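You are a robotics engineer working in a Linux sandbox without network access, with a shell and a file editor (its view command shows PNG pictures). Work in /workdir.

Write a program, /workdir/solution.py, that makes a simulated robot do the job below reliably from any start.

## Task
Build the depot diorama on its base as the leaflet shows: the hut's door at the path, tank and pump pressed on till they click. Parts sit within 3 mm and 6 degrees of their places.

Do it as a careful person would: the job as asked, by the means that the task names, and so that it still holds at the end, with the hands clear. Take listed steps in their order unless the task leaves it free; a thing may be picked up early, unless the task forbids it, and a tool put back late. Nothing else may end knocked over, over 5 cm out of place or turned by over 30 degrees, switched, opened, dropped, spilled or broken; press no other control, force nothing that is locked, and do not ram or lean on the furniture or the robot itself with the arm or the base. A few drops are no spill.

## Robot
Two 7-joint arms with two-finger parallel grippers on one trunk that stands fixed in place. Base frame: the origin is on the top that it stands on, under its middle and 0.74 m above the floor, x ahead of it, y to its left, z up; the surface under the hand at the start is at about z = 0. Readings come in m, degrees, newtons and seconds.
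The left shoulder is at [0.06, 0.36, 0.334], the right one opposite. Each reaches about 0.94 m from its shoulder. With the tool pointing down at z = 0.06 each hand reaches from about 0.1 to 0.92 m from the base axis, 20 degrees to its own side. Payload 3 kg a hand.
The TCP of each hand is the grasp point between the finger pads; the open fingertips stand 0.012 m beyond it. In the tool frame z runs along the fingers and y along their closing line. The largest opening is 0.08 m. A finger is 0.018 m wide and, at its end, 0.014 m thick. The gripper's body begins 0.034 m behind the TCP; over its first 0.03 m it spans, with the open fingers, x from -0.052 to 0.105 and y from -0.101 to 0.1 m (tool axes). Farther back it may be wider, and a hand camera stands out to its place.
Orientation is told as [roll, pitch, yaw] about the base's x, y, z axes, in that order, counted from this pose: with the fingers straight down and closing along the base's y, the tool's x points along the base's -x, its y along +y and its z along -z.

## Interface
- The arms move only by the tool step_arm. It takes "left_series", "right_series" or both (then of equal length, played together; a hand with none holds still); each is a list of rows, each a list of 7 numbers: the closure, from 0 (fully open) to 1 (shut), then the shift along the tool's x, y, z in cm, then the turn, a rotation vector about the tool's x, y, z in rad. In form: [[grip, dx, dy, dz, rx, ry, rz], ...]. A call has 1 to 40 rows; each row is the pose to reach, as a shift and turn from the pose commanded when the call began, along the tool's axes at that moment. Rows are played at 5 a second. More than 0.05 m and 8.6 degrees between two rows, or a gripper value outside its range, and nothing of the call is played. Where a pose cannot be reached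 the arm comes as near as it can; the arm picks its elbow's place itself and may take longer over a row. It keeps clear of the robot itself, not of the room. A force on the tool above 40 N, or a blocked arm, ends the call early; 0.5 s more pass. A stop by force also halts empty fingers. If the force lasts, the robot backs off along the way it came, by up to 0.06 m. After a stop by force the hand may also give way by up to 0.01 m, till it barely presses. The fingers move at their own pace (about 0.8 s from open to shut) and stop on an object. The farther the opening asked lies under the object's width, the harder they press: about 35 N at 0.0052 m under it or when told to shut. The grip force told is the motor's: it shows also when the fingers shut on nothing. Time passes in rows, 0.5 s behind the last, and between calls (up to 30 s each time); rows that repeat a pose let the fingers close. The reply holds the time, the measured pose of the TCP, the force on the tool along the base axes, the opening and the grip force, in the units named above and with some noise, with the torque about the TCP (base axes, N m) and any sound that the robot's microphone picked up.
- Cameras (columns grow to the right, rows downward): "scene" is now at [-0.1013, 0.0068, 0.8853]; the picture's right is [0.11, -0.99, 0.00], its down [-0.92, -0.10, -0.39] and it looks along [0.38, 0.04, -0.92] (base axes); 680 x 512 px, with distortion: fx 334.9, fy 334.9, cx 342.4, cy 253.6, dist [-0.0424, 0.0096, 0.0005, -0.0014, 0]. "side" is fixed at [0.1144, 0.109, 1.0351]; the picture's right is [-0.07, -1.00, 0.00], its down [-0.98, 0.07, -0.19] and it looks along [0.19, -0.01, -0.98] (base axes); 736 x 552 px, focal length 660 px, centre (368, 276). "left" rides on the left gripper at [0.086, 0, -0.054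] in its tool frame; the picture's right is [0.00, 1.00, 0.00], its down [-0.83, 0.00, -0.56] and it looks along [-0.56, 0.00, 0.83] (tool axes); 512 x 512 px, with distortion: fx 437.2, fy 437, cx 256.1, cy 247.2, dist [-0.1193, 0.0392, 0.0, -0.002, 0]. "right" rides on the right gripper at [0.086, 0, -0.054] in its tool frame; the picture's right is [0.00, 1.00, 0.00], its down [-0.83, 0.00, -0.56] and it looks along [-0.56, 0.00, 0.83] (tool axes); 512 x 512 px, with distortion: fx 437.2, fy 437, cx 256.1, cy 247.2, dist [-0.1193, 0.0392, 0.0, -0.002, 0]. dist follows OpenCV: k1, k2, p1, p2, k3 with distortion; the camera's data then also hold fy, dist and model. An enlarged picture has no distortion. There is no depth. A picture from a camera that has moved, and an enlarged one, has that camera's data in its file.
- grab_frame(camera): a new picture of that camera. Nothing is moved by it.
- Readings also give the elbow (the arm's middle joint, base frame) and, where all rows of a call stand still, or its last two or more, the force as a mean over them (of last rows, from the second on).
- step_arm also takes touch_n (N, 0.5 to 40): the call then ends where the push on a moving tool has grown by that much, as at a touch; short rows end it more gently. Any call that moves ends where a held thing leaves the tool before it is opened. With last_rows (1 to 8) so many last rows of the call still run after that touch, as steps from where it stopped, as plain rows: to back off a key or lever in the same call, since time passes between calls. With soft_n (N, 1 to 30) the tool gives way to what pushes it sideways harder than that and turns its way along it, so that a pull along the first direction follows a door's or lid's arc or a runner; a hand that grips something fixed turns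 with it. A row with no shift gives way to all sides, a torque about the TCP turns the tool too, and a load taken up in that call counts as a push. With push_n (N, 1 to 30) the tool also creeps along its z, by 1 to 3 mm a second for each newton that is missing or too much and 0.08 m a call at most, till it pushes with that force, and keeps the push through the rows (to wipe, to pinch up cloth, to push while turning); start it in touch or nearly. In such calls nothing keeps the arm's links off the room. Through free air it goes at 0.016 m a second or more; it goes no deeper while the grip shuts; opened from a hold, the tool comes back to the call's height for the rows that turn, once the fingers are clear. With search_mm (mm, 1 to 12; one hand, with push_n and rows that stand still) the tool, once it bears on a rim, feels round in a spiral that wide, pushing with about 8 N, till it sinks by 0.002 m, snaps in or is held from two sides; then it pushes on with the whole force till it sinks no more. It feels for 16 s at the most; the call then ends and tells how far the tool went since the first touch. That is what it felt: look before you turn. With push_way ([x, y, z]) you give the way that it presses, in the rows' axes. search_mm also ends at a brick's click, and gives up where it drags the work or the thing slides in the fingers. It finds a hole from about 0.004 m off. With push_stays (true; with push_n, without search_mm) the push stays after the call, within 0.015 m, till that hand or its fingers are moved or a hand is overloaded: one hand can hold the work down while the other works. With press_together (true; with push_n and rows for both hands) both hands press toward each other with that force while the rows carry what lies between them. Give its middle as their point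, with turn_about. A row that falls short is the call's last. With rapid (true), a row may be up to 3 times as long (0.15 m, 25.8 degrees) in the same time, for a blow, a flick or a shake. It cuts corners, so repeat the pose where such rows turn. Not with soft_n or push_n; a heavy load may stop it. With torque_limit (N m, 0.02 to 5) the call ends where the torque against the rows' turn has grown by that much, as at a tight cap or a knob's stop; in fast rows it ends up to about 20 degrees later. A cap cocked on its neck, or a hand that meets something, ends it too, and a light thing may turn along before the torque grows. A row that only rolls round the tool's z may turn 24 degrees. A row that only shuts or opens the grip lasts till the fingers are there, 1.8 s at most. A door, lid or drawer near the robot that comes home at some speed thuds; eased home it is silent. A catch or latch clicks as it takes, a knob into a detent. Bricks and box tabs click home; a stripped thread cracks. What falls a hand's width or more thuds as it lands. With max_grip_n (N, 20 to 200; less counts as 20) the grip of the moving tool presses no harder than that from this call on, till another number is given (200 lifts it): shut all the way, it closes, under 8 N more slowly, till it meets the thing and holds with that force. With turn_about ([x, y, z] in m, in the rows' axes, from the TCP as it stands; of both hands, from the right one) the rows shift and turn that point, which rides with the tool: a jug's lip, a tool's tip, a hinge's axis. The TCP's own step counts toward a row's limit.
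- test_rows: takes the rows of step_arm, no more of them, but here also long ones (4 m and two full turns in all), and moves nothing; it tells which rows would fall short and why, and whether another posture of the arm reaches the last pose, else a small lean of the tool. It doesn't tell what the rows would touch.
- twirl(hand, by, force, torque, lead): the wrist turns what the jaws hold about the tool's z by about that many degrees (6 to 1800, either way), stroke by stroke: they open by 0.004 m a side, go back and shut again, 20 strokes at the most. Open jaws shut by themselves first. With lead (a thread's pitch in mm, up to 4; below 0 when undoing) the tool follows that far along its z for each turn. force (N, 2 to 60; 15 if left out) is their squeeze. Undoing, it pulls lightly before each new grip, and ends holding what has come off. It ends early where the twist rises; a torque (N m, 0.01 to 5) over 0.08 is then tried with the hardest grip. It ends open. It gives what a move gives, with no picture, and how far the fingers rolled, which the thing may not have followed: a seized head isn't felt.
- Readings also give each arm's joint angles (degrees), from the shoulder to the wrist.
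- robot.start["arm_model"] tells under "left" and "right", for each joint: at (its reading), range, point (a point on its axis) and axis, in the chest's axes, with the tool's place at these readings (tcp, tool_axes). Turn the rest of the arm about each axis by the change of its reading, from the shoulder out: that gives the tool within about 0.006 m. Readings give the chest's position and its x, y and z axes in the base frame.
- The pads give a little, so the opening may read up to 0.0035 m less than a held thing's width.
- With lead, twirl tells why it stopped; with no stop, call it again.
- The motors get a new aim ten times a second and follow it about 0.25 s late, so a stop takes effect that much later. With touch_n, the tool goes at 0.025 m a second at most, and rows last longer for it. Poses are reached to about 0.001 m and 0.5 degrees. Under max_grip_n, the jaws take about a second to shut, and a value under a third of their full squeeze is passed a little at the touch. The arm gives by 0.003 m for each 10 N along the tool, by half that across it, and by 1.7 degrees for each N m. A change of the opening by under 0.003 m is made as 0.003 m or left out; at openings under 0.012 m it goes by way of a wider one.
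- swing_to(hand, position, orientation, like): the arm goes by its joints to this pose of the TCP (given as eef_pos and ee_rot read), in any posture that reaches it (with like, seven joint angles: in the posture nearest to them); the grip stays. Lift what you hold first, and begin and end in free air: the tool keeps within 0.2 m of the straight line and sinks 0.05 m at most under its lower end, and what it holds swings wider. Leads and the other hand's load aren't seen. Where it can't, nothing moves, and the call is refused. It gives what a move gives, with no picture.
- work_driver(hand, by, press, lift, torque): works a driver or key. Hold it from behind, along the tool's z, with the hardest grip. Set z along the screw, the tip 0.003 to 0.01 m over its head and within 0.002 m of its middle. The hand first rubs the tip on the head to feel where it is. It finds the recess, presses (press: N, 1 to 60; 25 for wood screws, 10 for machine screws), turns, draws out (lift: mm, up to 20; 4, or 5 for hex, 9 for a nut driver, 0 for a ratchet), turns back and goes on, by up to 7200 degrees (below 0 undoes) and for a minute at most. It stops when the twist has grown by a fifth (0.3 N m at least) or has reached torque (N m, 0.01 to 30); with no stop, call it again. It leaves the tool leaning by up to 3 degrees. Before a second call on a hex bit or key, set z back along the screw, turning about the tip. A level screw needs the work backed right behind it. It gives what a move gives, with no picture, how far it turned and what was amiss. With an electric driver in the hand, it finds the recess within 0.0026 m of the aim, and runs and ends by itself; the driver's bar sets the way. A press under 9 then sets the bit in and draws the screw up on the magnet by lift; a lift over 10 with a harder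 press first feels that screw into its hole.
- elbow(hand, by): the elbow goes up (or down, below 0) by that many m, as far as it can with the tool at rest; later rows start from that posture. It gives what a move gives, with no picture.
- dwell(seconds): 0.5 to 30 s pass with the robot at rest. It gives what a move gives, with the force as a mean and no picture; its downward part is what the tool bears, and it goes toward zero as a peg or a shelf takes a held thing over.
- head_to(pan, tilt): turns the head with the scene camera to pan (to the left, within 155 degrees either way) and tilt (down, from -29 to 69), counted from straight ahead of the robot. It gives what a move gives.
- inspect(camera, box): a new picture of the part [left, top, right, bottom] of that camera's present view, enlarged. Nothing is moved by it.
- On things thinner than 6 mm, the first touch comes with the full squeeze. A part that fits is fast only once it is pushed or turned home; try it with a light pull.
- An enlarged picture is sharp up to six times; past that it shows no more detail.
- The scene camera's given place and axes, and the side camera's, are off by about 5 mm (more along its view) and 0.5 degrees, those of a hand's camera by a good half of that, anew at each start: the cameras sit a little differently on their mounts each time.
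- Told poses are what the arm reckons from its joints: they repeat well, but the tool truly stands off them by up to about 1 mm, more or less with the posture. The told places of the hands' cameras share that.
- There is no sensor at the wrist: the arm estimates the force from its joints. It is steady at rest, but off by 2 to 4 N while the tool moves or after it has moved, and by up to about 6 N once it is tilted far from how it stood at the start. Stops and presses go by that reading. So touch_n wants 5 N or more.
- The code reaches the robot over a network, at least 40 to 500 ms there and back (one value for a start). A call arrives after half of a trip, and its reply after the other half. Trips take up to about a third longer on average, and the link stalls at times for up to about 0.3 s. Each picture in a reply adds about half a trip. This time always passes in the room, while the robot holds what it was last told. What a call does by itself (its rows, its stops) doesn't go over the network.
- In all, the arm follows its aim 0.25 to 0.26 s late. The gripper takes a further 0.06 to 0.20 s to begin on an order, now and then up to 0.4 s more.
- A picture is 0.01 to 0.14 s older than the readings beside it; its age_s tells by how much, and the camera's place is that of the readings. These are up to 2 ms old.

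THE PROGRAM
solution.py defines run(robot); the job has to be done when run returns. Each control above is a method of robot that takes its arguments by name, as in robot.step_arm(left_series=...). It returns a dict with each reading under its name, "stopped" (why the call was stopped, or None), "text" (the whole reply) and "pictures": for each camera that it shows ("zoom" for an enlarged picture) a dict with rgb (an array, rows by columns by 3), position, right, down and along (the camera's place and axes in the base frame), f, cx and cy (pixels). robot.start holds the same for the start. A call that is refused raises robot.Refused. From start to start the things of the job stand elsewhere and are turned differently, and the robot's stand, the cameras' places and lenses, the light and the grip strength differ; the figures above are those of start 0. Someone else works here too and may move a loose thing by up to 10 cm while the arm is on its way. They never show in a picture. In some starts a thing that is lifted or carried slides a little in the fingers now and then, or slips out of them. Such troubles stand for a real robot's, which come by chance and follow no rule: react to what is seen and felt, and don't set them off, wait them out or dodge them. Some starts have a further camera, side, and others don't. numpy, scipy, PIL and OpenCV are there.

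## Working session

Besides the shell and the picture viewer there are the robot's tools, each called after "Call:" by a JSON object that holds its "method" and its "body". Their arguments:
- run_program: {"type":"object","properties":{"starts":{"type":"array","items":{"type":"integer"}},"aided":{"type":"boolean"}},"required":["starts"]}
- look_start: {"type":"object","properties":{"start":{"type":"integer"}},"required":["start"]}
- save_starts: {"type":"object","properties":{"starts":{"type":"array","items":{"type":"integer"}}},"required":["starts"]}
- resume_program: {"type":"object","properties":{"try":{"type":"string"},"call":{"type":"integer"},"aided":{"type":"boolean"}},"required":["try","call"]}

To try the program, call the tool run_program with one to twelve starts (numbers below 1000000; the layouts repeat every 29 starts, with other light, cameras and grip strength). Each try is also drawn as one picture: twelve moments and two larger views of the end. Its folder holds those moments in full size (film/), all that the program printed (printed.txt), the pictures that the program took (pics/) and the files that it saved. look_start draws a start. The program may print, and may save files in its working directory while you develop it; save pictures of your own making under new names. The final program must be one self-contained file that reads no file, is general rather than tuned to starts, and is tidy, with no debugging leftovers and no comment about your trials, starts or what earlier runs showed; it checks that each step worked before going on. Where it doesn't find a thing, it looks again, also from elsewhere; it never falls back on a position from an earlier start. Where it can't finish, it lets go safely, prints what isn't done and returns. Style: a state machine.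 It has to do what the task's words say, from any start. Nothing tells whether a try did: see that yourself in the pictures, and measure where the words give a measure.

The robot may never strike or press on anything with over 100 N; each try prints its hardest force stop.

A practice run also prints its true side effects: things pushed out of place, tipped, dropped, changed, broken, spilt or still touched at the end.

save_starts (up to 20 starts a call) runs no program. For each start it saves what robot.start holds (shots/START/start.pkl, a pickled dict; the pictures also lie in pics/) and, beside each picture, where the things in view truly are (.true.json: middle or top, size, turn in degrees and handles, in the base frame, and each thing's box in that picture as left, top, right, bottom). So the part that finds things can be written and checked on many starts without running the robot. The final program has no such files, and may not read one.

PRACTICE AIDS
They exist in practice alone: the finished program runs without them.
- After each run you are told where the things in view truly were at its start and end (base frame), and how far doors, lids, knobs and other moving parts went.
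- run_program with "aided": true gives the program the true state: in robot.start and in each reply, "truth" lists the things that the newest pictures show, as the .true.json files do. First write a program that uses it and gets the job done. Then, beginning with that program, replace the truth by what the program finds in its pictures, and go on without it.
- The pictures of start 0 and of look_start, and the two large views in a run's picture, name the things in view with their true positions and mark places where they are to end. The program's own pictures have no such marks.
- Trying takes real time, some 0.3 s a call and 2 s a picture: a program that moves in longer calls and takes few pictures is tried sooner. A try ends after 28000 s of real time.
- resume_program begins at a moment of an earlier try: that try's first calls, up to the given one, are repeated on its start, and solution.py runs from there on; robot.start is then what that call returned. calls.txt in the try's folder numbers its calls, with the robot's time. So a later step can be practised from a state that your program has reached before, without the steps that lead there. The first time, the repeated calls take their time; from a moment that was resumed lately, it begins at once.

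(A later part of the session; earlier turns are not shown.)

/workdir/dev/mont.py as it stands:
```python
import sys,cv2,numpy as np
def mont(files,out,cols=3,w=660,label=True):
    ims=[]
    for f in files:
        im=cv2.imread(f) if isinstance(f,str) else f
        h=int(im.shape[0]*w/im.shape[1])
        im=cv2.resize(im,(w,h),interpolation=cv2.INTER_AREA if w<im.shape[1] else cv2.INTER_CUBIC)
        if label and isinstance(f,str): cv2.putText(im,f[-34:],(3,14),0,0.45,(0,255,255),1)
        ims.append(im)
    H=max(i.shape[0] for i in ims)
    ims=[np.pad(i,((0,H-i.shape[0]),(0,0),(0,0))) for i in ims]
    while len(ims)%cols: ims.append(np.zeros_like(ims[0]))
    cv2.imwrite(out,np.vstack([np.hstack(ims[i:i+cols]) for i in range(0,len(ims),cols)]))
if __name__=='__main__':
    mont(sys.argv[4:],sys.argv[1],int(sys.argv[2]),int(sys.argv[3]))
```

View /tmp/m1.png

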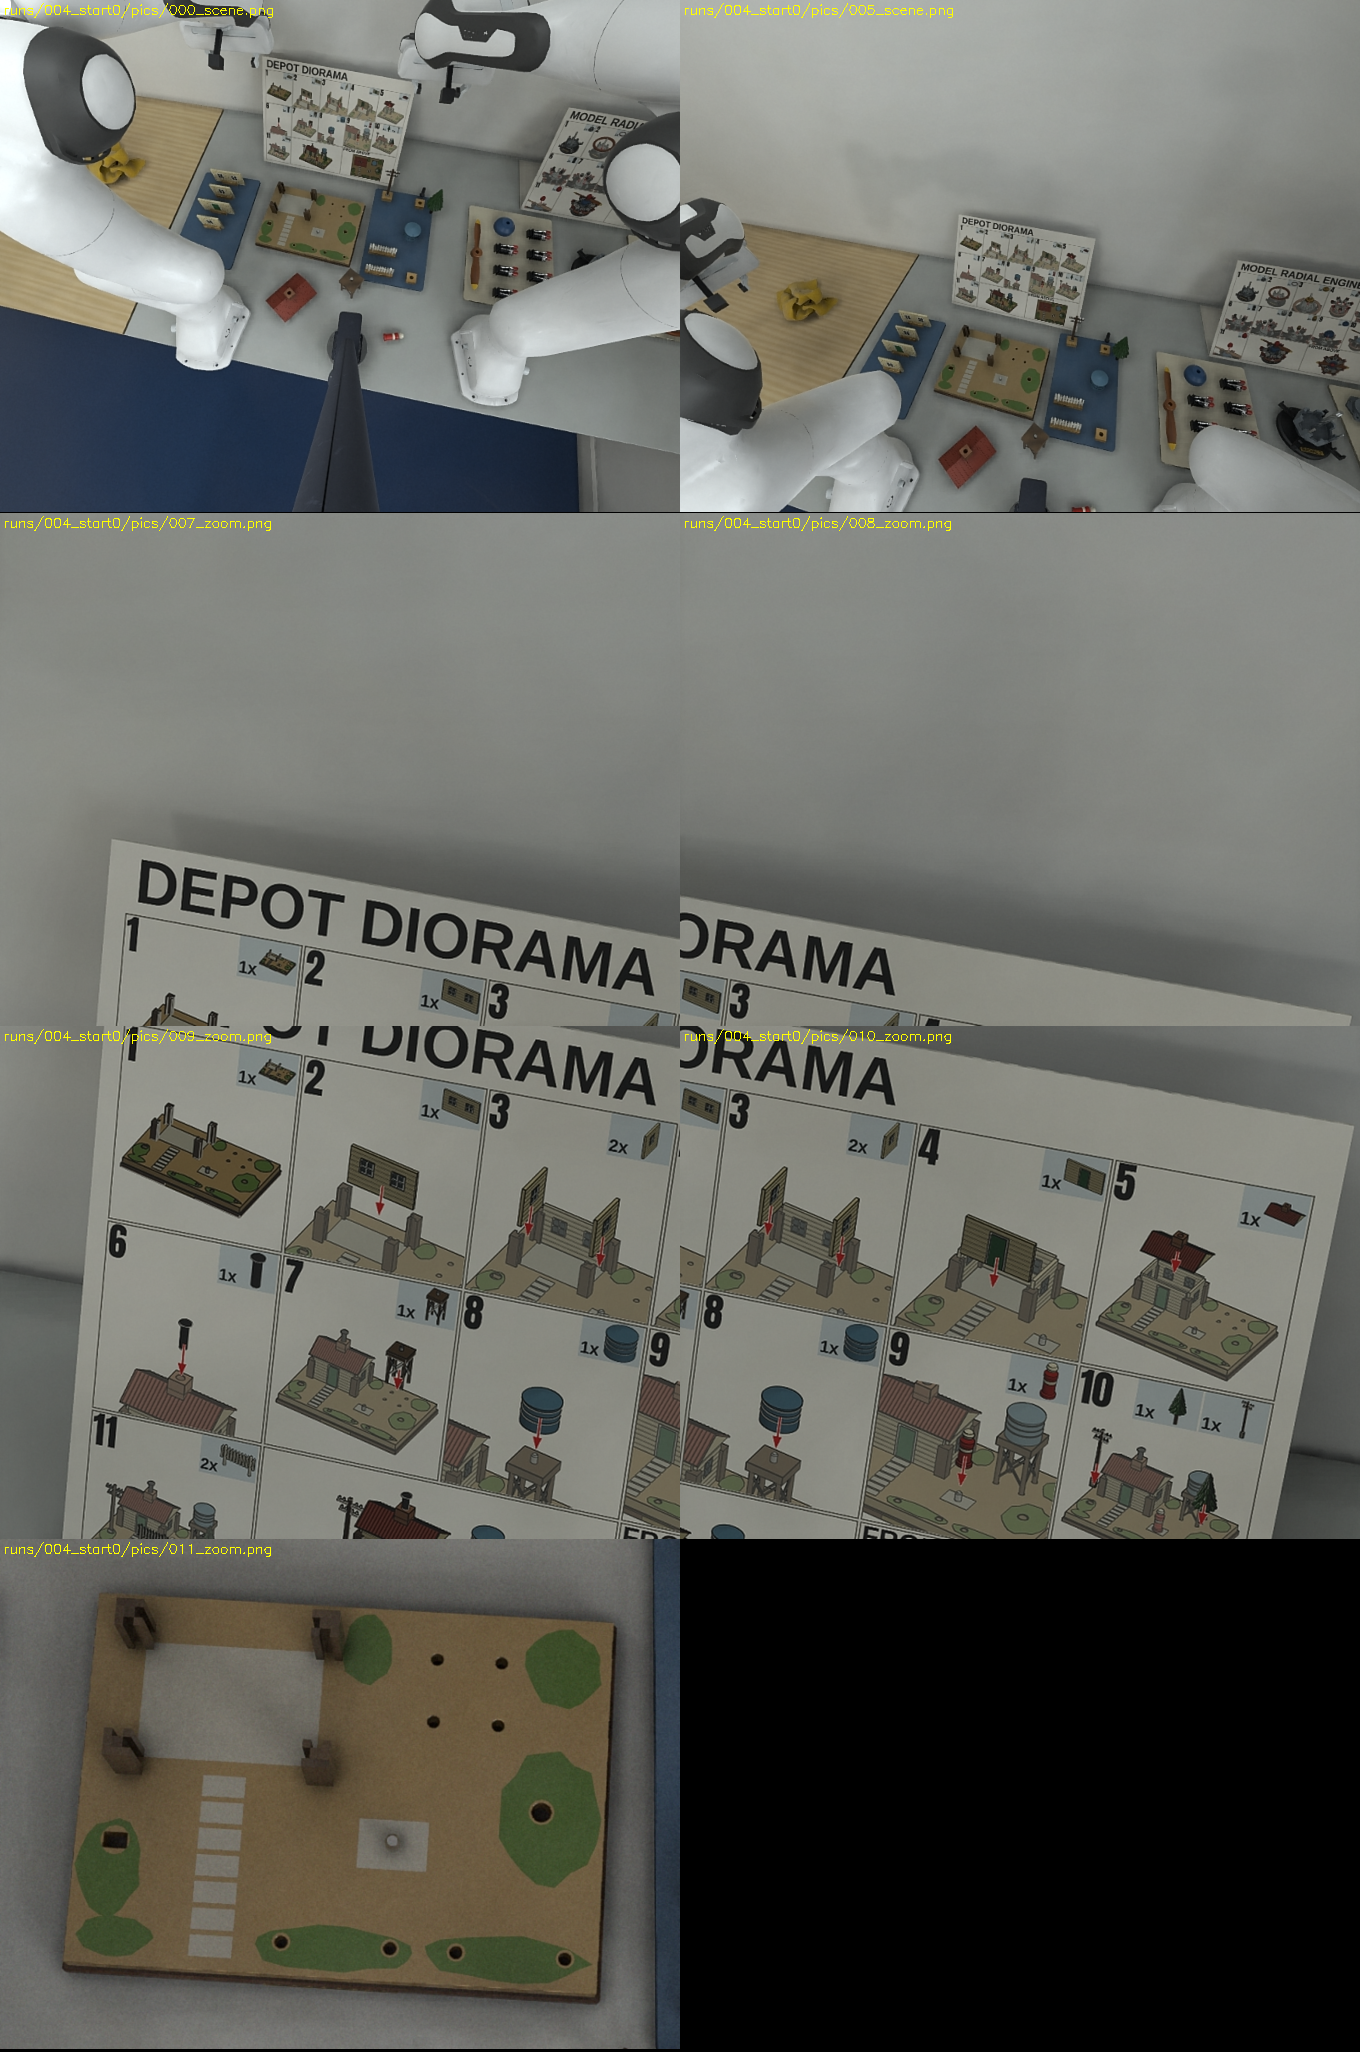

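```bash
cd /workdir
cat > dev/xlib.py <<'E'
import numpy as np, cv2, pickle
from scipy.spatial.transform import Rotation as Rot
R0=np.diag([-1.,1,-1])
def T(R=np.eye(3),p=(0,0,0)):
    M=np.eye(4);M[:3,:3]=R;M[:3,3]=p;return M
def pose(r,h): return T(Rot.from_euler('xyz',r[h+'_ee_rot'],degrees=True).as_matrix()@R0,r[h+'_eef_pos'])
def unit(v): v=np.array(v,float);return v/np.linalg.norm(v)
al=unit([-0.5618,0,0.8273]); CAM=T(np.array([[0,1,0],np.cross(al,[0,1,0]),al]).T,[0.086,0,-0.054])
def view(target,dist,az,el):
    az,el=np.radians([az,el])
    a=np.array([np.cos(az)*np.cos(el),np.sin(az)*np.cos(el),-np.sin(el)])
    rt=np.array([-np.sin(az),np.cos(az),0])
    return a,rt
def look(target,dist,az,el,flip=False):
    """camera looks along azimuth az, el degrees below the horizon"""
    a,rt=view(target,dist,az,el)
    if flip: rt=-rt
    C=T(np.array([rt,np.cross(a,rt),a]).T,np.array(target)-dist*a)
    return C@np.linalg.inv(CAM)
def project(pic,P):
    P=np.atleast_2d(P)-pic['position']
    x=P@pic['right']/(P@pic['along']);y=P@pic['down']/(P@pic['along'])
    if 'dist' in pic:
        k1,k2,p1,p2,k3=pic['dist'];r2=x*x+y*y;k=1+k1*r2+k2*r2*r2+k3*r2**3
        x,y=x*k+2*p1*x*y+p2*(r2+2*x*x),y*k+p1*(r2+2*y*y)+2*p2*x*y
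    return np.c_[x*pic['f']+pic['cx'],y*pic.get('fy',pic['f'])+pic['cy']]
class X:
    def __init__(s,robot): s.robot=robot;s.r=robot.start;s.log=[]
    def swing(s,h,M,like=None):
        e=Rot.from_matrix(M[:3,:3]@R0).as_euler('xyz',degrees=True)
        kw={} if like is None else dict(like=list(map(float,like)))
        try: s.r=s.robot.swing_to(hand=h,position=M[:3,3].tolist(),orientation=e.tolist(),**kw)
        except s.robot.Refused as ex: print('refused',h,M[:3,3].round(3),e.round(),ex);return False
        if s.r['stopped']: print('stopped',s.r['stopped'])
        s.log.append({k:v for k,v in s.r.items() if k not in('pictures','text')})
        return True
    def shot(s,cam,tag,P=None,size=None):
        if P is None:
            s.r=s.robot.grab_frame(camera=cam);pic=s.r['pictures'][cam];s.last=pic
        else:
            pic=s.last;c=project(pic,P)[0];d=(np.array(P)-pic['position'])@pic['along'];w=size/2/d*pic['f'];H,W=pic['rgb'].shape[:2];h=w*H/W
            c=np.clip(c,[w,h],[W-w,H-h])
            s.r=s.robot.inspect(camera=cam,box=[int(c[0]-w),int(c[1]-h),int(c[0]+w),int(c[1]+h)]);pic=s.r['pictures']['zoom']
        cv2.imwrite(tag+'.png',pic['rgb'][...,::-1])
        pickle.dump((cam,pic,{k:v for k,v in s.r.items() if k not in('pictures','text')}),open(tag+'.pkl','wb'))
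        return pic
E
cat > solution.py <<'E'
import sys; sys.path.insert(0,'/workdir/dev')
from xlib import *
def run(robot):
    x=X(robot)
    x.swing('right',T(Rot.from_euler('z',-40,degrees=True).as_matrix()@R0,[0.35,-0.55,0.4]))
    x.swing('left',T(Rot.from_euler('z',40,degrees=True).as_matrix()@R0,[0.35,0.55,0.4]))
    x.shot('scene','scene')
    x.shot('scene','leaf1',[0.57,0.2,0.06],0.2)
    x.shot('scene','leaf2',[0.56,0.03,0.06],0.2)
    B=np.array([0.341,0.143,0.02])
    for i,(az,el,d) in enumerate([(0,60,.36),(-60,60,.36),(-120,60,.36),(60,70,.36),(120,75,.36),(0,88,.36),(-90,45,.36),(-30,75,.28)]):
        if x.swing('left',look(B,d,az,el)):
            print(i,x.r['left_eef_pos'],x.r['left_ee_rot'],x.r['left_joint angles'])
            x.shot('left',f'base{i}')
            for j,(a,b) in enumerate([(0.055,0.07),(0.04,-0.08),(-0.05,0.08),(-0.06,-0.065)]):
                x.shot('left',f'base{i}_{j}',B+[a,b,0],0.17)
    x.swing('left',T(R0,[0.35,0.45,0.4]))
    r=robot.step_arm(left_series=[[1,0,0,0,0,0,0]]*3)
    print(r['text'],r['pictures'].keys())
E
```

```text
(no output)
```

Call:
{"method": "run_program", "body": {"starts": [0]}}

```text
start 0: the program ran to its end; ended at 40 s after 55 calls; force stops 0; side effects: none; picture: runs/005_start0/film.png
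truly, at the start (base frame, m): diorama base middle [0.341, 0.143, 0.034], turned -98.0 degrees; door wall middle [0.353, 0.423, 0.036], turned -94.0 degrees; window wall middle [0.457, 0.416, 0.036], turned -94.0 degrees; end wall middle [0.302, 0.427, 0.036], turned -94.0 degrees; end wall middle [0.405, 0.42, 0.036], turned -94.0 degrees; hut roof middle [0.118, 0.164, 0.024], turned 141.0 degrees; stove pipe middle [0.491, -0.18, 0.011], turned 25.0 degrees; tower trestle middle [0.16, 0.008, 0.048], turned 146.0 degrees; telegraph pole middle [0.458, -0.071, 0.078], turned -95.0 degrees; fir tree middle [0.423, -0.205, 0.071], turned 12.0 degrees; picket fence middle [0.214, -0.064, 0.033], turned -95.0 degrees; picket fence middle [0.274, -0.069, 0.033], turned -95.0 degrees; water tank middle [0.342, -0.148, 0.029], turned 160.0 degrees; fuel pump middle [0.045, -0.116, 0.009], turned -166.0 degrees; diorama leaflet middle [0.622, 0.11, 0.133], turned -97.0 degrees; yard parts board middle [0.332, -0.112, 0.012], turned -95.0 degrees
truly, at the end (base frame, m): diorama base middle [0.341, 0.143, 0.034], turned -98.0 degrees; door wall middle [0.353, 0.423, 0.036], turned -94.0 degrees; window wall middle [0.457, 0.416, 0.036], turned -94.0 degrees; end wall middle [0.302, 0.427, 0.036], turned -94.0 degrees; end wall middle [0.405, 0.42, 0.036], turned -94.0 degrees; hut roof middle [0.118, 0.164, 0.024], turned 141.0 degrees; stove pipe middle [0.491, -0.18, 0.011], turned 25.0 degrees; tower trestle middle [0.16, 0.008, 0.048], turned 146.0 degrees; telegraph pole middle [0.458, -0.071, 0.078], turned -95.0 degrees; fir tree middle [0.423, -0.205, 0.071], turned 12.0 degrees; picket fence middle [0.214, -0.064, 0.033], turned -95.0 degrees; picket fence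 middle [0.274, -0.069, 0.033], turned -95.0 degrees; water tank middle [0.342, -0.148, 0.029], turned 160.0 degrees; fuel pump middle [0.045, -0.116, 0.009], turned -166.0 degrees; engine cylinder middle [0.378, -0.516, 0.024], turned -95.0 degrees; engine cylinder middle [0.312, -0.51, 0.024], turned -95.0 degrees
0 [0.2421, 0.1428, 0.272] [0.2, 4.1, -0.1] [-3.5, -65.5, 49.7, 162.9, 45.9, 81.2, 9.6]
1 [0.2922, 0.2282, 0.2721] [0.1, 4.0, -60.1] [-27.9, -79.3, 54.9, 163.9, 49.6, 89.7, -74.8]
2 [0.3898, 0.2272, 0.2715] [-0.2, 4.0, -120.0] [14.7, -30.5, 9.0, 158.1, 0.7, 51.8, -98.0]
3 [0.3147, 0.097, 0.2849] [0.1, 14.2, 60.2] [-4.9, -40.7, 43.0, 154.1, 45.3, 66.4, 68.4]
4 [0.3563, 0.1179, 0.2886] [0.1, 19.2, 120.0] [-19.5, -58.2, 55.0, 158.6, 66.0, 63.6, 111.5]
5 [0.3724, 0.1428, 0.2883] [0.1, 32.3, 0.2] [38.6, -8.3, -10.9, 133.1, 13.2, 84.3, 23.6]
6 [0.3405, 0.3028, 0.2371] [0.1, -10.7, -90.0] [65.2, -84.4, -66.7, 167.3, -59.8, 80.8, -37.0]
7 [0.3328, 0.1467, 0.2111] [-0.1, 19.4, -30.2] [35.3, -13.0, 1.7, 150.0, 3.0, 62.2, 4.8]
clock: 40.2
left_eef_pos: [0.3497, 0.4502, 0.4003]
left_ee_rot: [0.0, 0.1, 0.0]
left_force: [1.2, -1.6, 2.1]
left_mean force: [1.15, -1.69, 2.19]
left_torque: [0.09, 0.24, 0.02]
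left_opening: 0.0
left_grasp_force: 25.2
left_joint angles: [4.3, -49.7, -16.5, 149.4, -12.7, 79.5, -4.1]
left_elbow: [-0.128, 0.3981, 0.5991]
right_eef_pos: [0.3499, -0.5498, 0.3998]
right_ee_rot: [-0.1, 0.0, -39.9]
right_force: [0.5, -0.4, 1.6]
right_mean force: [0.5, -0.45, 1.57]
right_torque: [0.04, 0.24, -0.11]
right_opening: 0.08
right_grasp_force: 0.1
right_joint angles: [-23.4, -39.2, -7.9, 144.5, -5.4, 74.4, 11.8]
right_elbow: [-0.07, -0.316, 0.631]
left joints allow a turn about the tool's z of: [250.0, -200.0]
chest position: [0.0001, 0.0001, 0.334]
chest axes: [[1.0, 0.0, 0.0], [0.0, 1.0, 0.0], [0.0, 0.0, 1.0]]
head pan, tilt: [6.5, 67.4] dict_keys([])
```

```bash
cd /workdir; R=runs/005_start0; python3 dev/mont.py /tmp/m1.png 2 680 $R/leaf1.png $R/leaf2.png;  python3 dev/mont.py /tmp/m2.png 3 512 $R/base0.png $R/base0_0.png $R/base5_0.png $R/base6_0.png $R/base7_2.png $R/base1_3.png
```

```text
(no output)
```

View /tmp/m1.png

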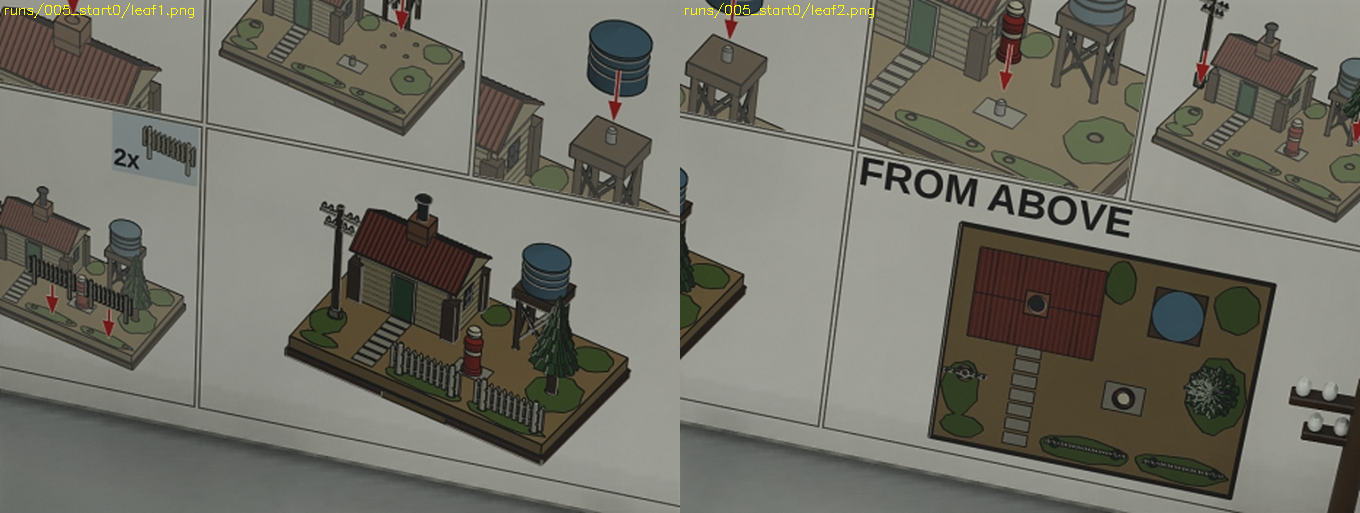

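View /tmp/m2.png

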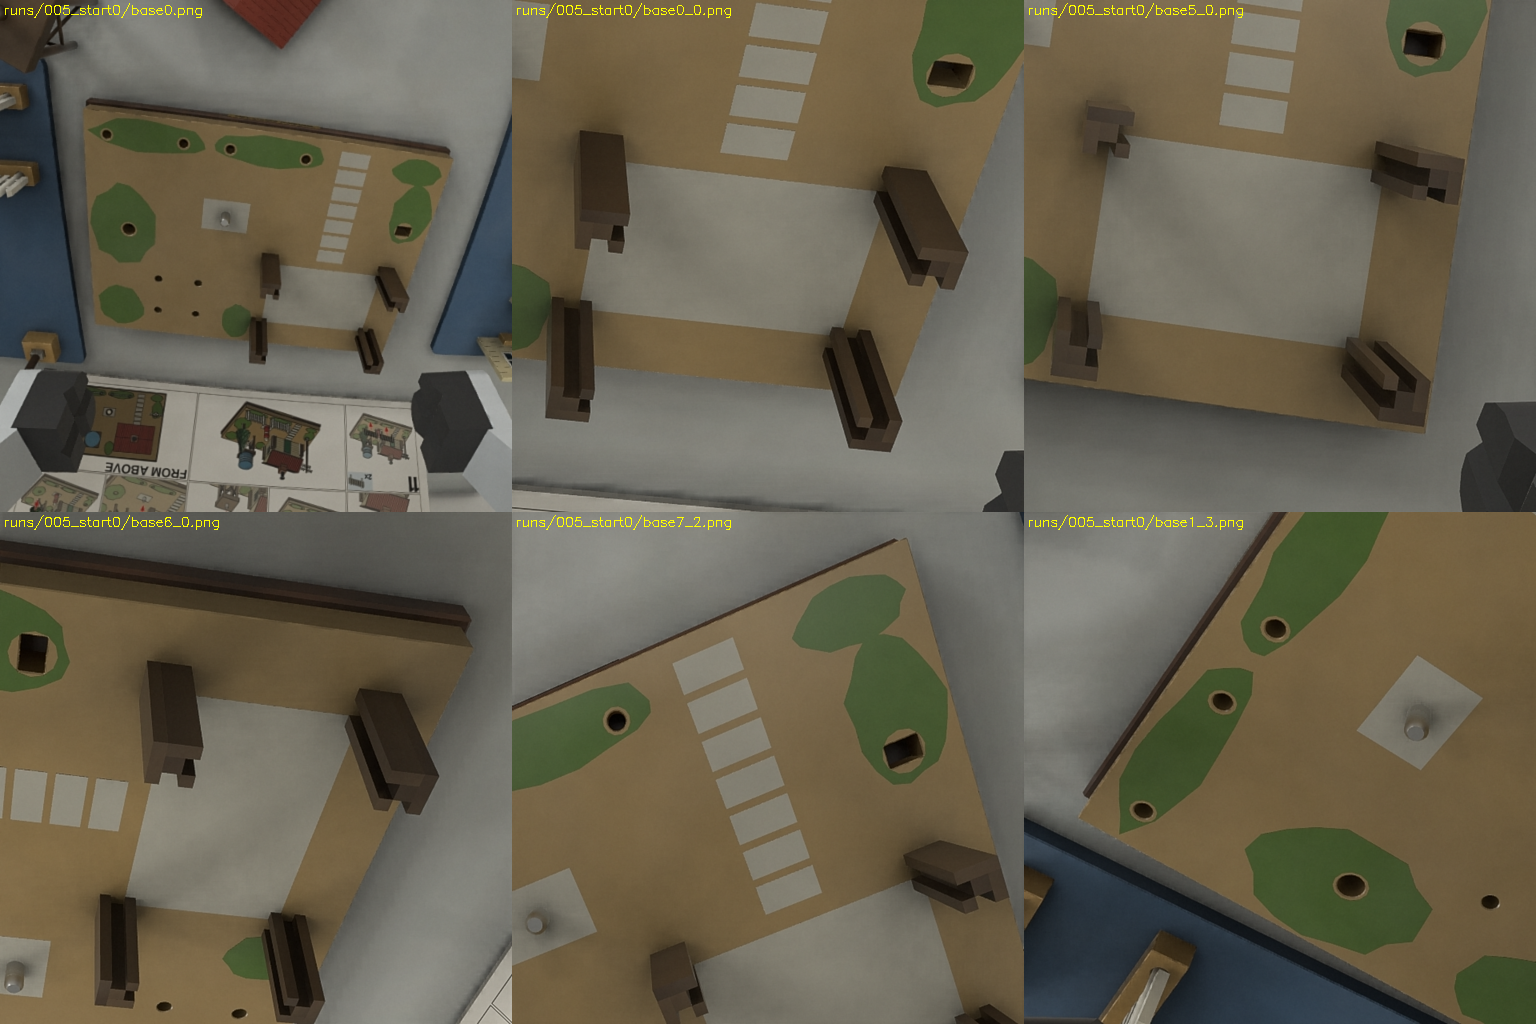

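```bash
cd /workdir; cat > solution.py <<'E'
import sys; sys.path.insert(0,'/workdir/dev')
from xlib import *
def Rz(a): return Rot.from_euler('z',a,degrees=True).as_matrix()
def run(robot):
    x=X(robot)
    x.swing('left',T(Rz(40)@R0,[0.35,0.55,0.4]))
    x.swing('right',T(Rz(0)@R0,[0.35,-0.25,0.4]))
    B=np.array([0.341,0.143,0.02])
    for i,(az,el,d) in enumerate([(0,60,.36),(60,60,.36),(120,60,.36),(-40,70,.36),(30,88,.3),(90,45,.36)]):
        if x.swing('right',look(B,d,az,el)):
            x.shot('right',f'rbase{i}')
            for j,(a,b) in enumerate([(0.055,0.07),(0.04,-0.08),(-0.05,0.08),(-0.06,-0.065)]):
                x.shot('right',f'rbase{i}_{j}',B+[a,b,0],0.17)
    things={'roof':([0.118,0.164,0.024],.15),'pipe':([0.491,-0.18,0.011],.07),'trestle':([0.16,0.008,0.048],.13),'pole':([0.458,-0.071,0.078],.17),
     'tree':([0.423,-0.205,0.071],.16),'fence':([0.274,-0.069,0.033],.11),'tank':([0.342,-0.148,0.029],.08),'pump':([0.045,-0.116,0.009],.08),'yard':([0.332,-0.112,0.012],.4)}
    views={'roof':[(90,50,.3),(140,50,.33),(60,85,.3),(100,35,.38)],
      'pipe':[(0,60,.33),(90,70,.33),(-30,80,.3)],
      'trestle':[(146,35,.33),(100,40,.3),(56,35,.33),(100,85,.3),(190,35,.33)],
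      'pole':[(-5,35,.33),(85,35,.33),(40,50,.3),(0,85,.3)],
      'tree':[(0,35,.33),(60,35,.33),(0,85,.3)],
      'fence':[(175,45,.33),(130,45,.33),(85,50,.33),(30,85,.3),(-5,60,.3)],
      'tank':[(60,45,.33),(-30,50,.3),(0,85,.3)],
      'pump':[(150,60,.3),(100,75,.3),(190,70,.3)],
      'yard':[(0,70,.42),(90,70,.42)]}
    for n in things:
        P,sz=things[n]
        for i,(az,el,d) in enumerate(views[n]):
            M=look(P,d,az,el)
            H=M.copy();H[2,3]=max(H[2,3],0.3)
            C=pose(x.r,'right')
            if C[2,3]<0.27: C[2,3]=0.3;x.swing('right',C)
            if x.swing('right',H) and x.swing('right',M):
                x.shot('right',f'{n}{i}f')
                if n!='yard': x.shot('right',f'{n}{i}',P,sz)
    x.swing('right',T(R0,[0.35,-0.4,0.4]))
    things={'window':([0.457,0.416,0.036],.13),'door':([0.353,0.423,0.036],.13),'end':([0.302,0.427,0.036],.1)}
    for i,(az,el,d) in enumerate([(0,55,.25),(176,55,.3),(-94,50,.3),(-50,50,.3),(0,85,.3),(-140,50,.3)]):
        C=pose(x.r,'left');C[2,3]=0.33;x.swing('left',C)
        if x.swing('left',look([0.38,0.42,0.036],d,az,el)):
            x.shot('left',f'walls{i}')
            for n,(P,sz) in things.items(): x.shot('left',f'{n}{i}',P,sz)
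    x.swing('left',T(R0,[0.35,0.45,0.4]))
    # gripper seen by the other hand
    x.swing('right',T(Rz(90)@R0,[0.35,-0.4,0.45]))
    for i,a in enumerate([0,-90,-180,90]):
        x.swing('left',T(Rz(a)@R0,[0.35,0.25,0.36]))
        if i==0: x.swing('right',look([0.35,0.25,0.40],0.42,90,0))
        x.shot('right',f'hand{i}')
        x.shot('right',f'hand{i}z',[0.35,0.25,0.385],0.13)
    x.shot('scene','scene')
E
```

```text
(no output)
```

Call:
{"method": "run_program", "body": {"starts": [0]}}

```text
start 0: the program crashed; ended at 28 s after 38 calls; force stops 0; side effects: none; picture: runs/006_start0/film.png
truly, at the start (base frame, m): diorama base middle [0.341, 0.143, 0.034], turned -98.0 degrees; door wall middle [0.353, 0.423, 0.036], turned -94.0 degrees; window wall middle [0.457, 0.416, 0.036], turned -94.0 degrees; end wall middle [0.302, 0.427, 0.036], turned -94.0 degrees; end wall middle [0.405, 0.42, 0.036], turned -94.0 degrees; hut roof middle [0.118, 0.164, 0.024], turned 141.0 degrees; stove pipe middle [0.491, -0.18, 0.011], turned 25.0 degrees; tower trestle middle [0.16, 0.008, 0.048], turned 146.0 degrees; telegraph pole middle [0.458, -0.071, 0.078], turned -95.0 degrees; fir tree middle [0.423, -0.205, 0.071], turned 12.0 degrees; picket fence middle [0.214, -0.064, 0.033], turned -95.0 degrees; picket fence middle [0.274, -0.069, 0.033], turned -95.0 degrees; water tank middle [0.342, -0.148, 0.029], turned 160.0 degrees; fuel pump middle [0.045, -0.116, 0.009], turned -166.0 degrees; diorama leaflet middle [0.622, 0.11, 0.133], turned -97.0 degrees; yard parts board middle [0.332, -0.112, 0.012], turned -95.0 degrees
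truly, at the end (base frame, m): diorama base middle [0.341, 0.143, 0.034], turned -98.0 degrees; door wall middle [0.353, 0.423, 0.036], turned -94.0 degrees; window wall middle [0.457, 0.416, 0.036], turned -94.0 degrees; end wall middle [0.302, 0.427, 0.036], turned -94.0 degrees; end wall middle [0.405, 0.42, 0.036], turned -94.0 degrees; hut roof middle [0.118, 0.164, 0.024], turned 141.0 degrees; stove pipe middle [0.491, -0.18, 0.011], turned 25.0 degrees; tower trestle middle [0.16, 0.008, 0.048], turned 146.0 degrees; telegraph pole middle [0.458, -0.071, 0.078], turned -95.0 degrees; fir tree middle [0.423, -0.205, 0.071], turned 12.0 degrees; picket fence middle [0.214, -0.064, 0.033], turned -95.0 degrees; picket fence middle [0.274, -0.069, 0.033], turned -95.0 degrees; water tank middle [0.342, -0.148, 0.029], turned 160.0 degrees; fuel pump middle [0.045, -0.116, 0.009], turned -166.0 degrees; yard parts board middle [0.332, -0.112, 0.012], turned -95.0 degrees; diorama leaflet middle [0.622, 0.11, 0.133], turned -97.0 degrees
Traceback (most recent call last):
  File "solution.py", line 30, in run
    C=pose(x.r,'right')
  File "/workdir/dev/xlib.py", line 6, in pose
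    def pose(r,h): return T(Rot.from_euler('xyz',r[h+'_ee_rot'],degrees=True).as_matrix()@R0,r[h+'_eef_pos'])
                                                 ~^^^^^^^^^^^^^
KeyError: 'right_ee_rot'
```

```bash
cd /workdir; sed -i 's/s.r=s.robot.grab_frame(camera=cam);pic=s.r\[/r=s.robot.grab_frame(camera=cam);pic=r[/; s/s.r=s.robot.inspect(\(.*\));pic=s.r\[/r=s.robot.inspect(\1);pic=r[/' dev/xlib.py; grep -n "grab_frame\|inspect" dev/xlib.py | cut -c1-200; cat runs/006_start0/pics/0[01]3_*.json
```

```text
39:            r=s.robot.grab_frame(camera=cam);pic=r['pictures'][cam];s.last=pic
43:            r=s.robot.inspect(camera=cam,box=[int(c[0]-w),int(c[1]-h),int(c[0]+w),int(c[1]+h)]);pic=r['pictures']['zoom']
{"position": [0.2517, -0.0125, 0.3316], "right": [-0.8658, 0.5003, -0.0], "down": [0.4327, 0.7487, 0.5022], "along": [0.2513, 0.4348, -0.8647], "f": 970.6, "cx": 480.2, "cy": 389.2, "age_s": 0.013}
```

Call:
{"method": "run_program", "body": {"starts": [0]}}

```text
start 0: the program ran to its end; ended at 245 s after 226 calls; force stops 0; side effects: none; picture: runs/007_start0/film.png
truly, at the start (base frame, m): diorama base middle [0.341, 0.143, 0.034], turned -98.0 degrees; door wall middle [0.353, 0.423, 0.036], turned -94.0 degrees; window wall middle [0.457, 0.416, 0.036], turned -94.0 degrees; end wall middle [0.302, 0.427, 0.036], turned -94.0 degrees; end wall middle [0.405, 0.42, 0.036], turned -94.0 degrees; hut roof middle [0.118, 0.164, 0.024], turned 141.0 degrees; stove pipe middle [0.491, -0.18, 0.011], turned 25.0 degrees; tower trestle middle [0.16, 0.008, 0.048], turned 146.0 degrees; telegraph pole middle [0.458, -0.071, 0.078], turned -95.0 degrees; fir tree middle [0.423, -0.205, 0.071], turned 12.0 degrees; picket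 fence middle [0.214, -0.064, 0.033], turned -95.0 degrees; picket fence middle [0.274, -0.069, 0.033], turned -95.0 degrees; water tank middle [0.342, -0.148, 0.029], turned 160.0 degrees; fuel pump middle [0.045, -0.116, 0.009], turned -166.0 degrees; diorama leaflet middle [0.622, 0.11, 0.133], turned -97.0 degrees; yard parts board middle [0.332, -0.112, 0.012], turned -95.0 degrees
truly, at the end (base frame, m): diorama base middle [0.341, 0.143, 0.034], turned -98.0 degrees; door wall middle [0.353, 0.423, 0.036], turned -94.0 degrees; window wall middle [0.457, 0.416, 0.036], turned -94.0 degrees; end wall middle [0.302, 0.427, 0.036], turned -94.0 degrees; end wall middle [0.405, 0.42, 0.036], turned -94.0 degrees; hut roof middle [0.118, 0.164, 0.024], turned 141.0 degrees; stove pipe middle [0.491, -0.18, 0.011], turned 25.0 degrees; tower trestle middle [0.16, 0.008, 0.048], turned 146.0 degrees; telegraph pole middle [0.458, -0.071, 0.078], turned -95.0 degrees; fir tree middle [0.423, -0.205, 0.071], turned 12.0 degrees; picket fence middle [0.214, -0.064, 0.033], turned -95.0 degrees; picket fence middle [0.274, -0.069, 0.033], turned -95.0 degrees; water tank middle [0.342, -0.148, 0.029], turned 160.0 degrees; fuel pump middle [0.045, -0.116, 0.009], turned -166.0 degrees; hut parts board middle [0.332, 0.425, 0.011], turned -94.0 degrees; diorama leaflet middle [0.622, 0.11, 0.133], turned -97.0 degrees
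refused right [0.129 0.184 0.3  ] [-0. 29. 60.] it found no way there; nothing moved
refused right [ 0.065 -0.134  0.3  ] [ -0. -21.  56.] it found no way there; nothing moved
refused right [ 0.252 -0.205  0.24 ] [  0. -21.   0.] it found no way there; nothing moved
refused right [ 0.338 -0.353  0.24 ] [  0. -21.  60.] it found no way there; nothing moved
refused right [ 0.273 -0.268  0.225] [  0. -11.  60.] it found no way there; nothing moved
refused right [ 0.104 -0.15   0.209] [  0.   4. 150.] it found no way there; nothing moved
```

```bash
cd /workdir; R=runs/007_start0; python3 dev/mont.py /tmp/m1.png 4 480 $R/hand?.png $R/hand?z.png;  python3 dev/mont.py /tmp/m2.png 4 480 $R/roof?.png $R/pipe?.png $R/trestle?.png $R/pump?.png
```

```text
(no output)
```

View /tmp/m1.png

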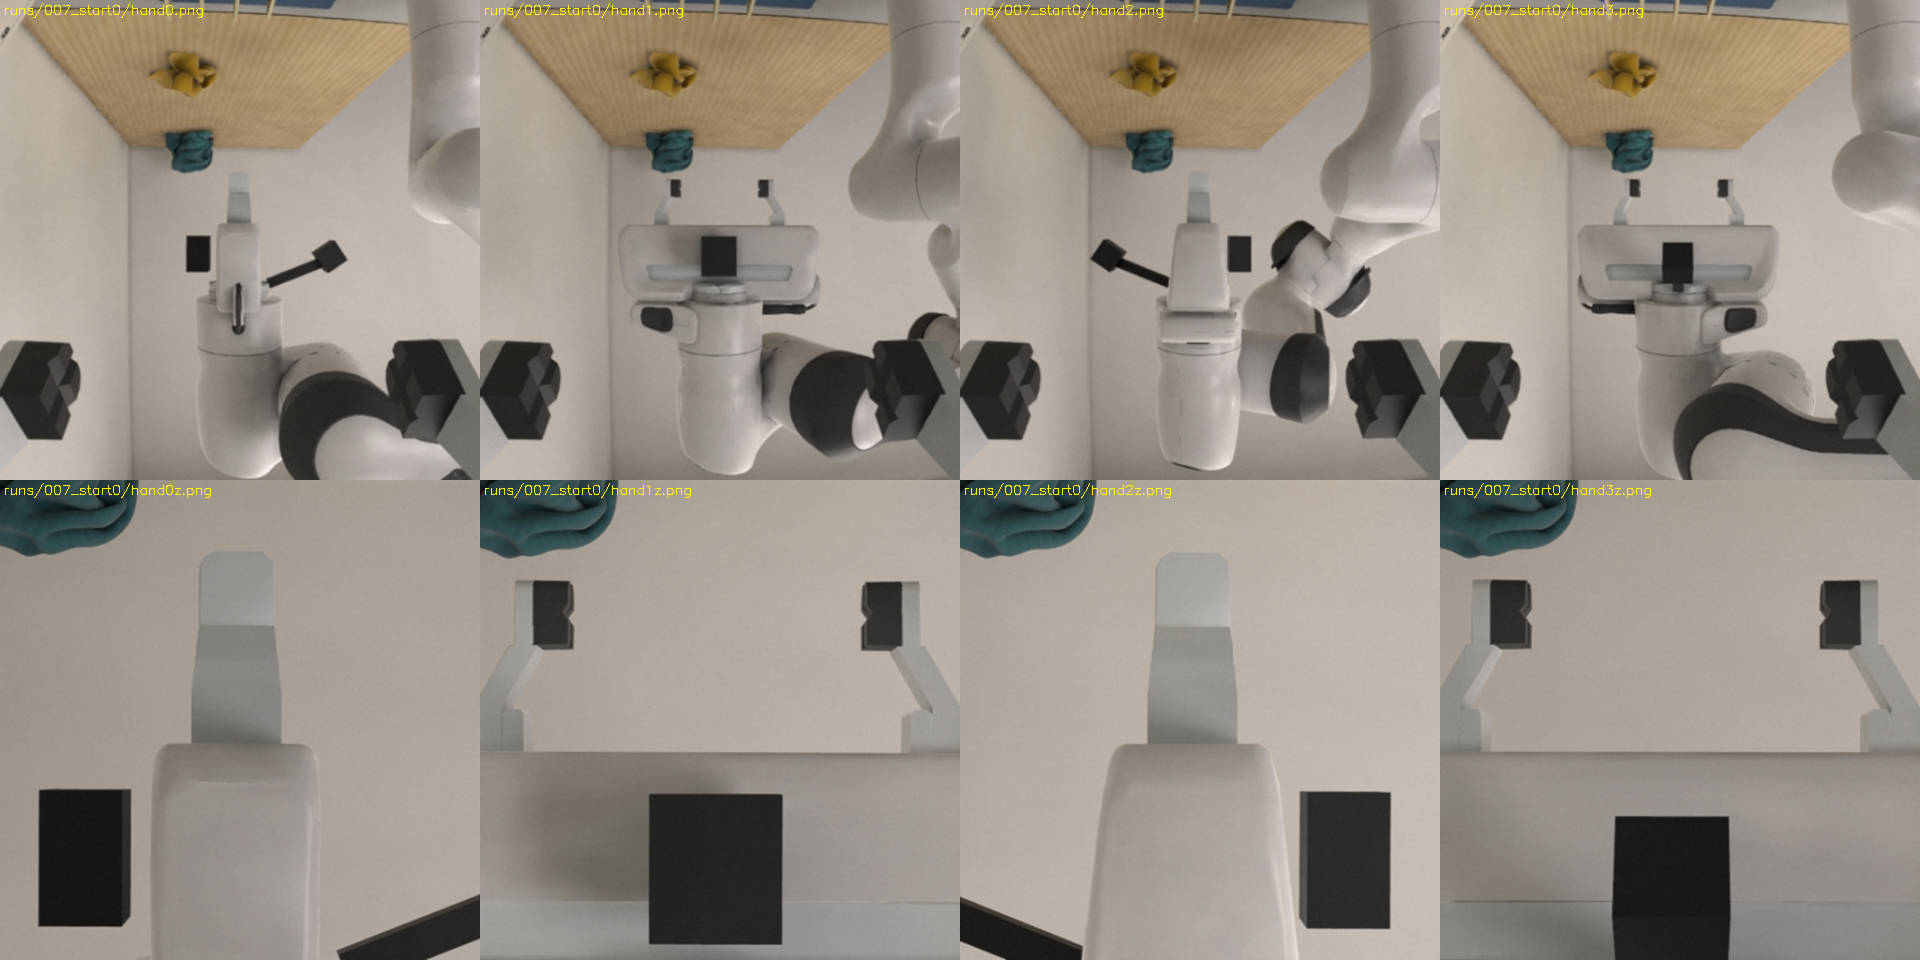

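View /tmp/m2.png

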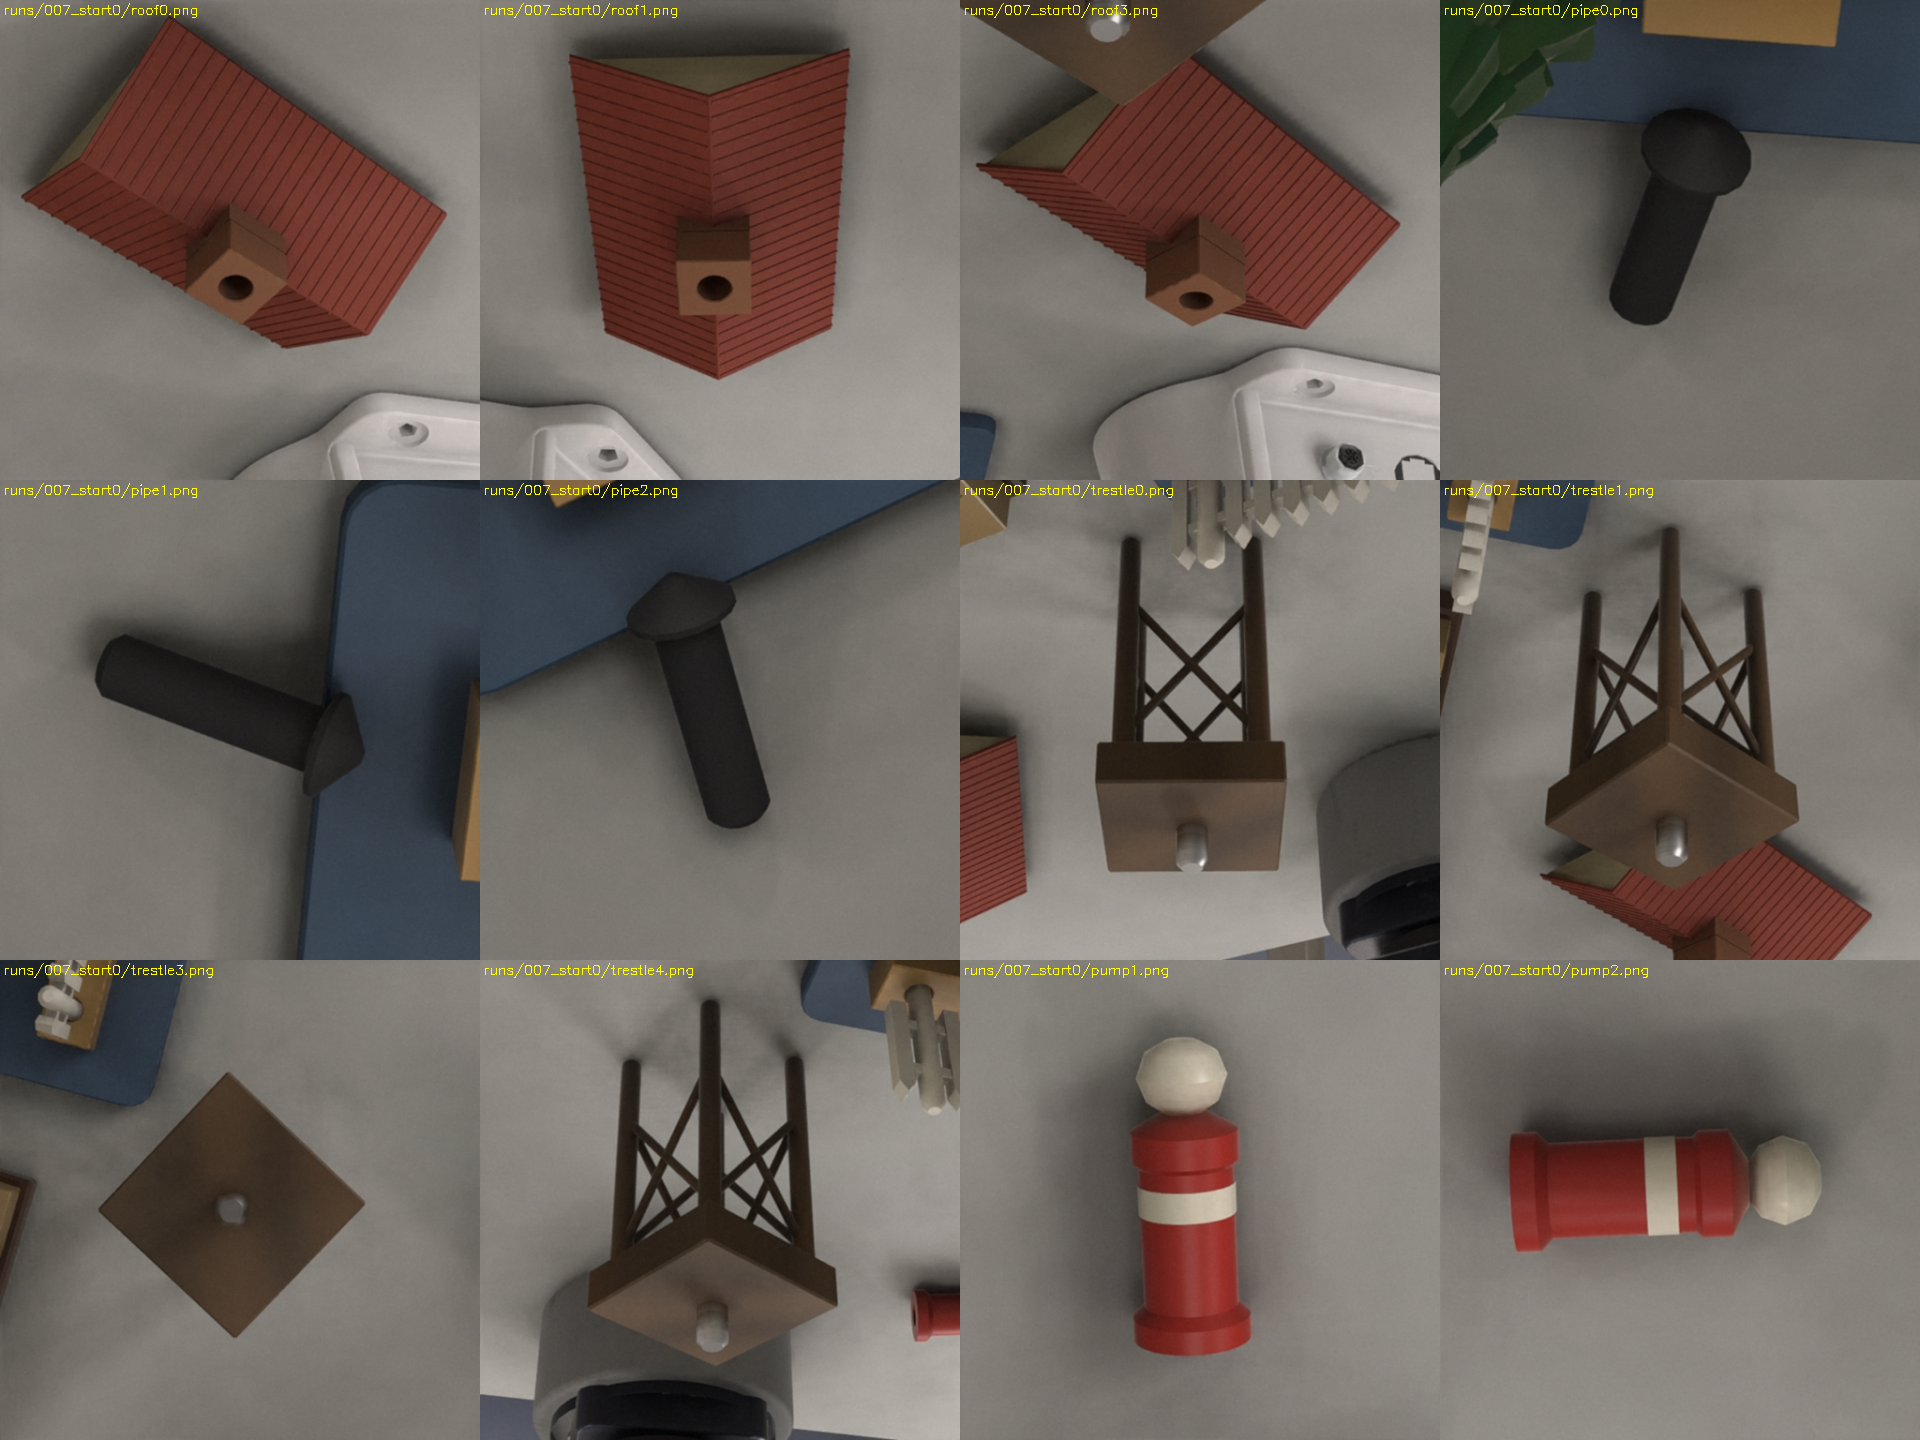

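```bash
cd /workdir; R=runs/007_start0; python3 dev/mont.py /tmp/m1.png 4 480 $R/pole?.png $R/tree?.png $R/fence[0124].png $R/tank?.png $R/yard0f.png;  python3 dev/mont.py /tmp/m2.png 4 480 $R/walls[01].png $R/window[013].png $R/door[135].png $R/end[0123].png
```

```text
(no output)
```

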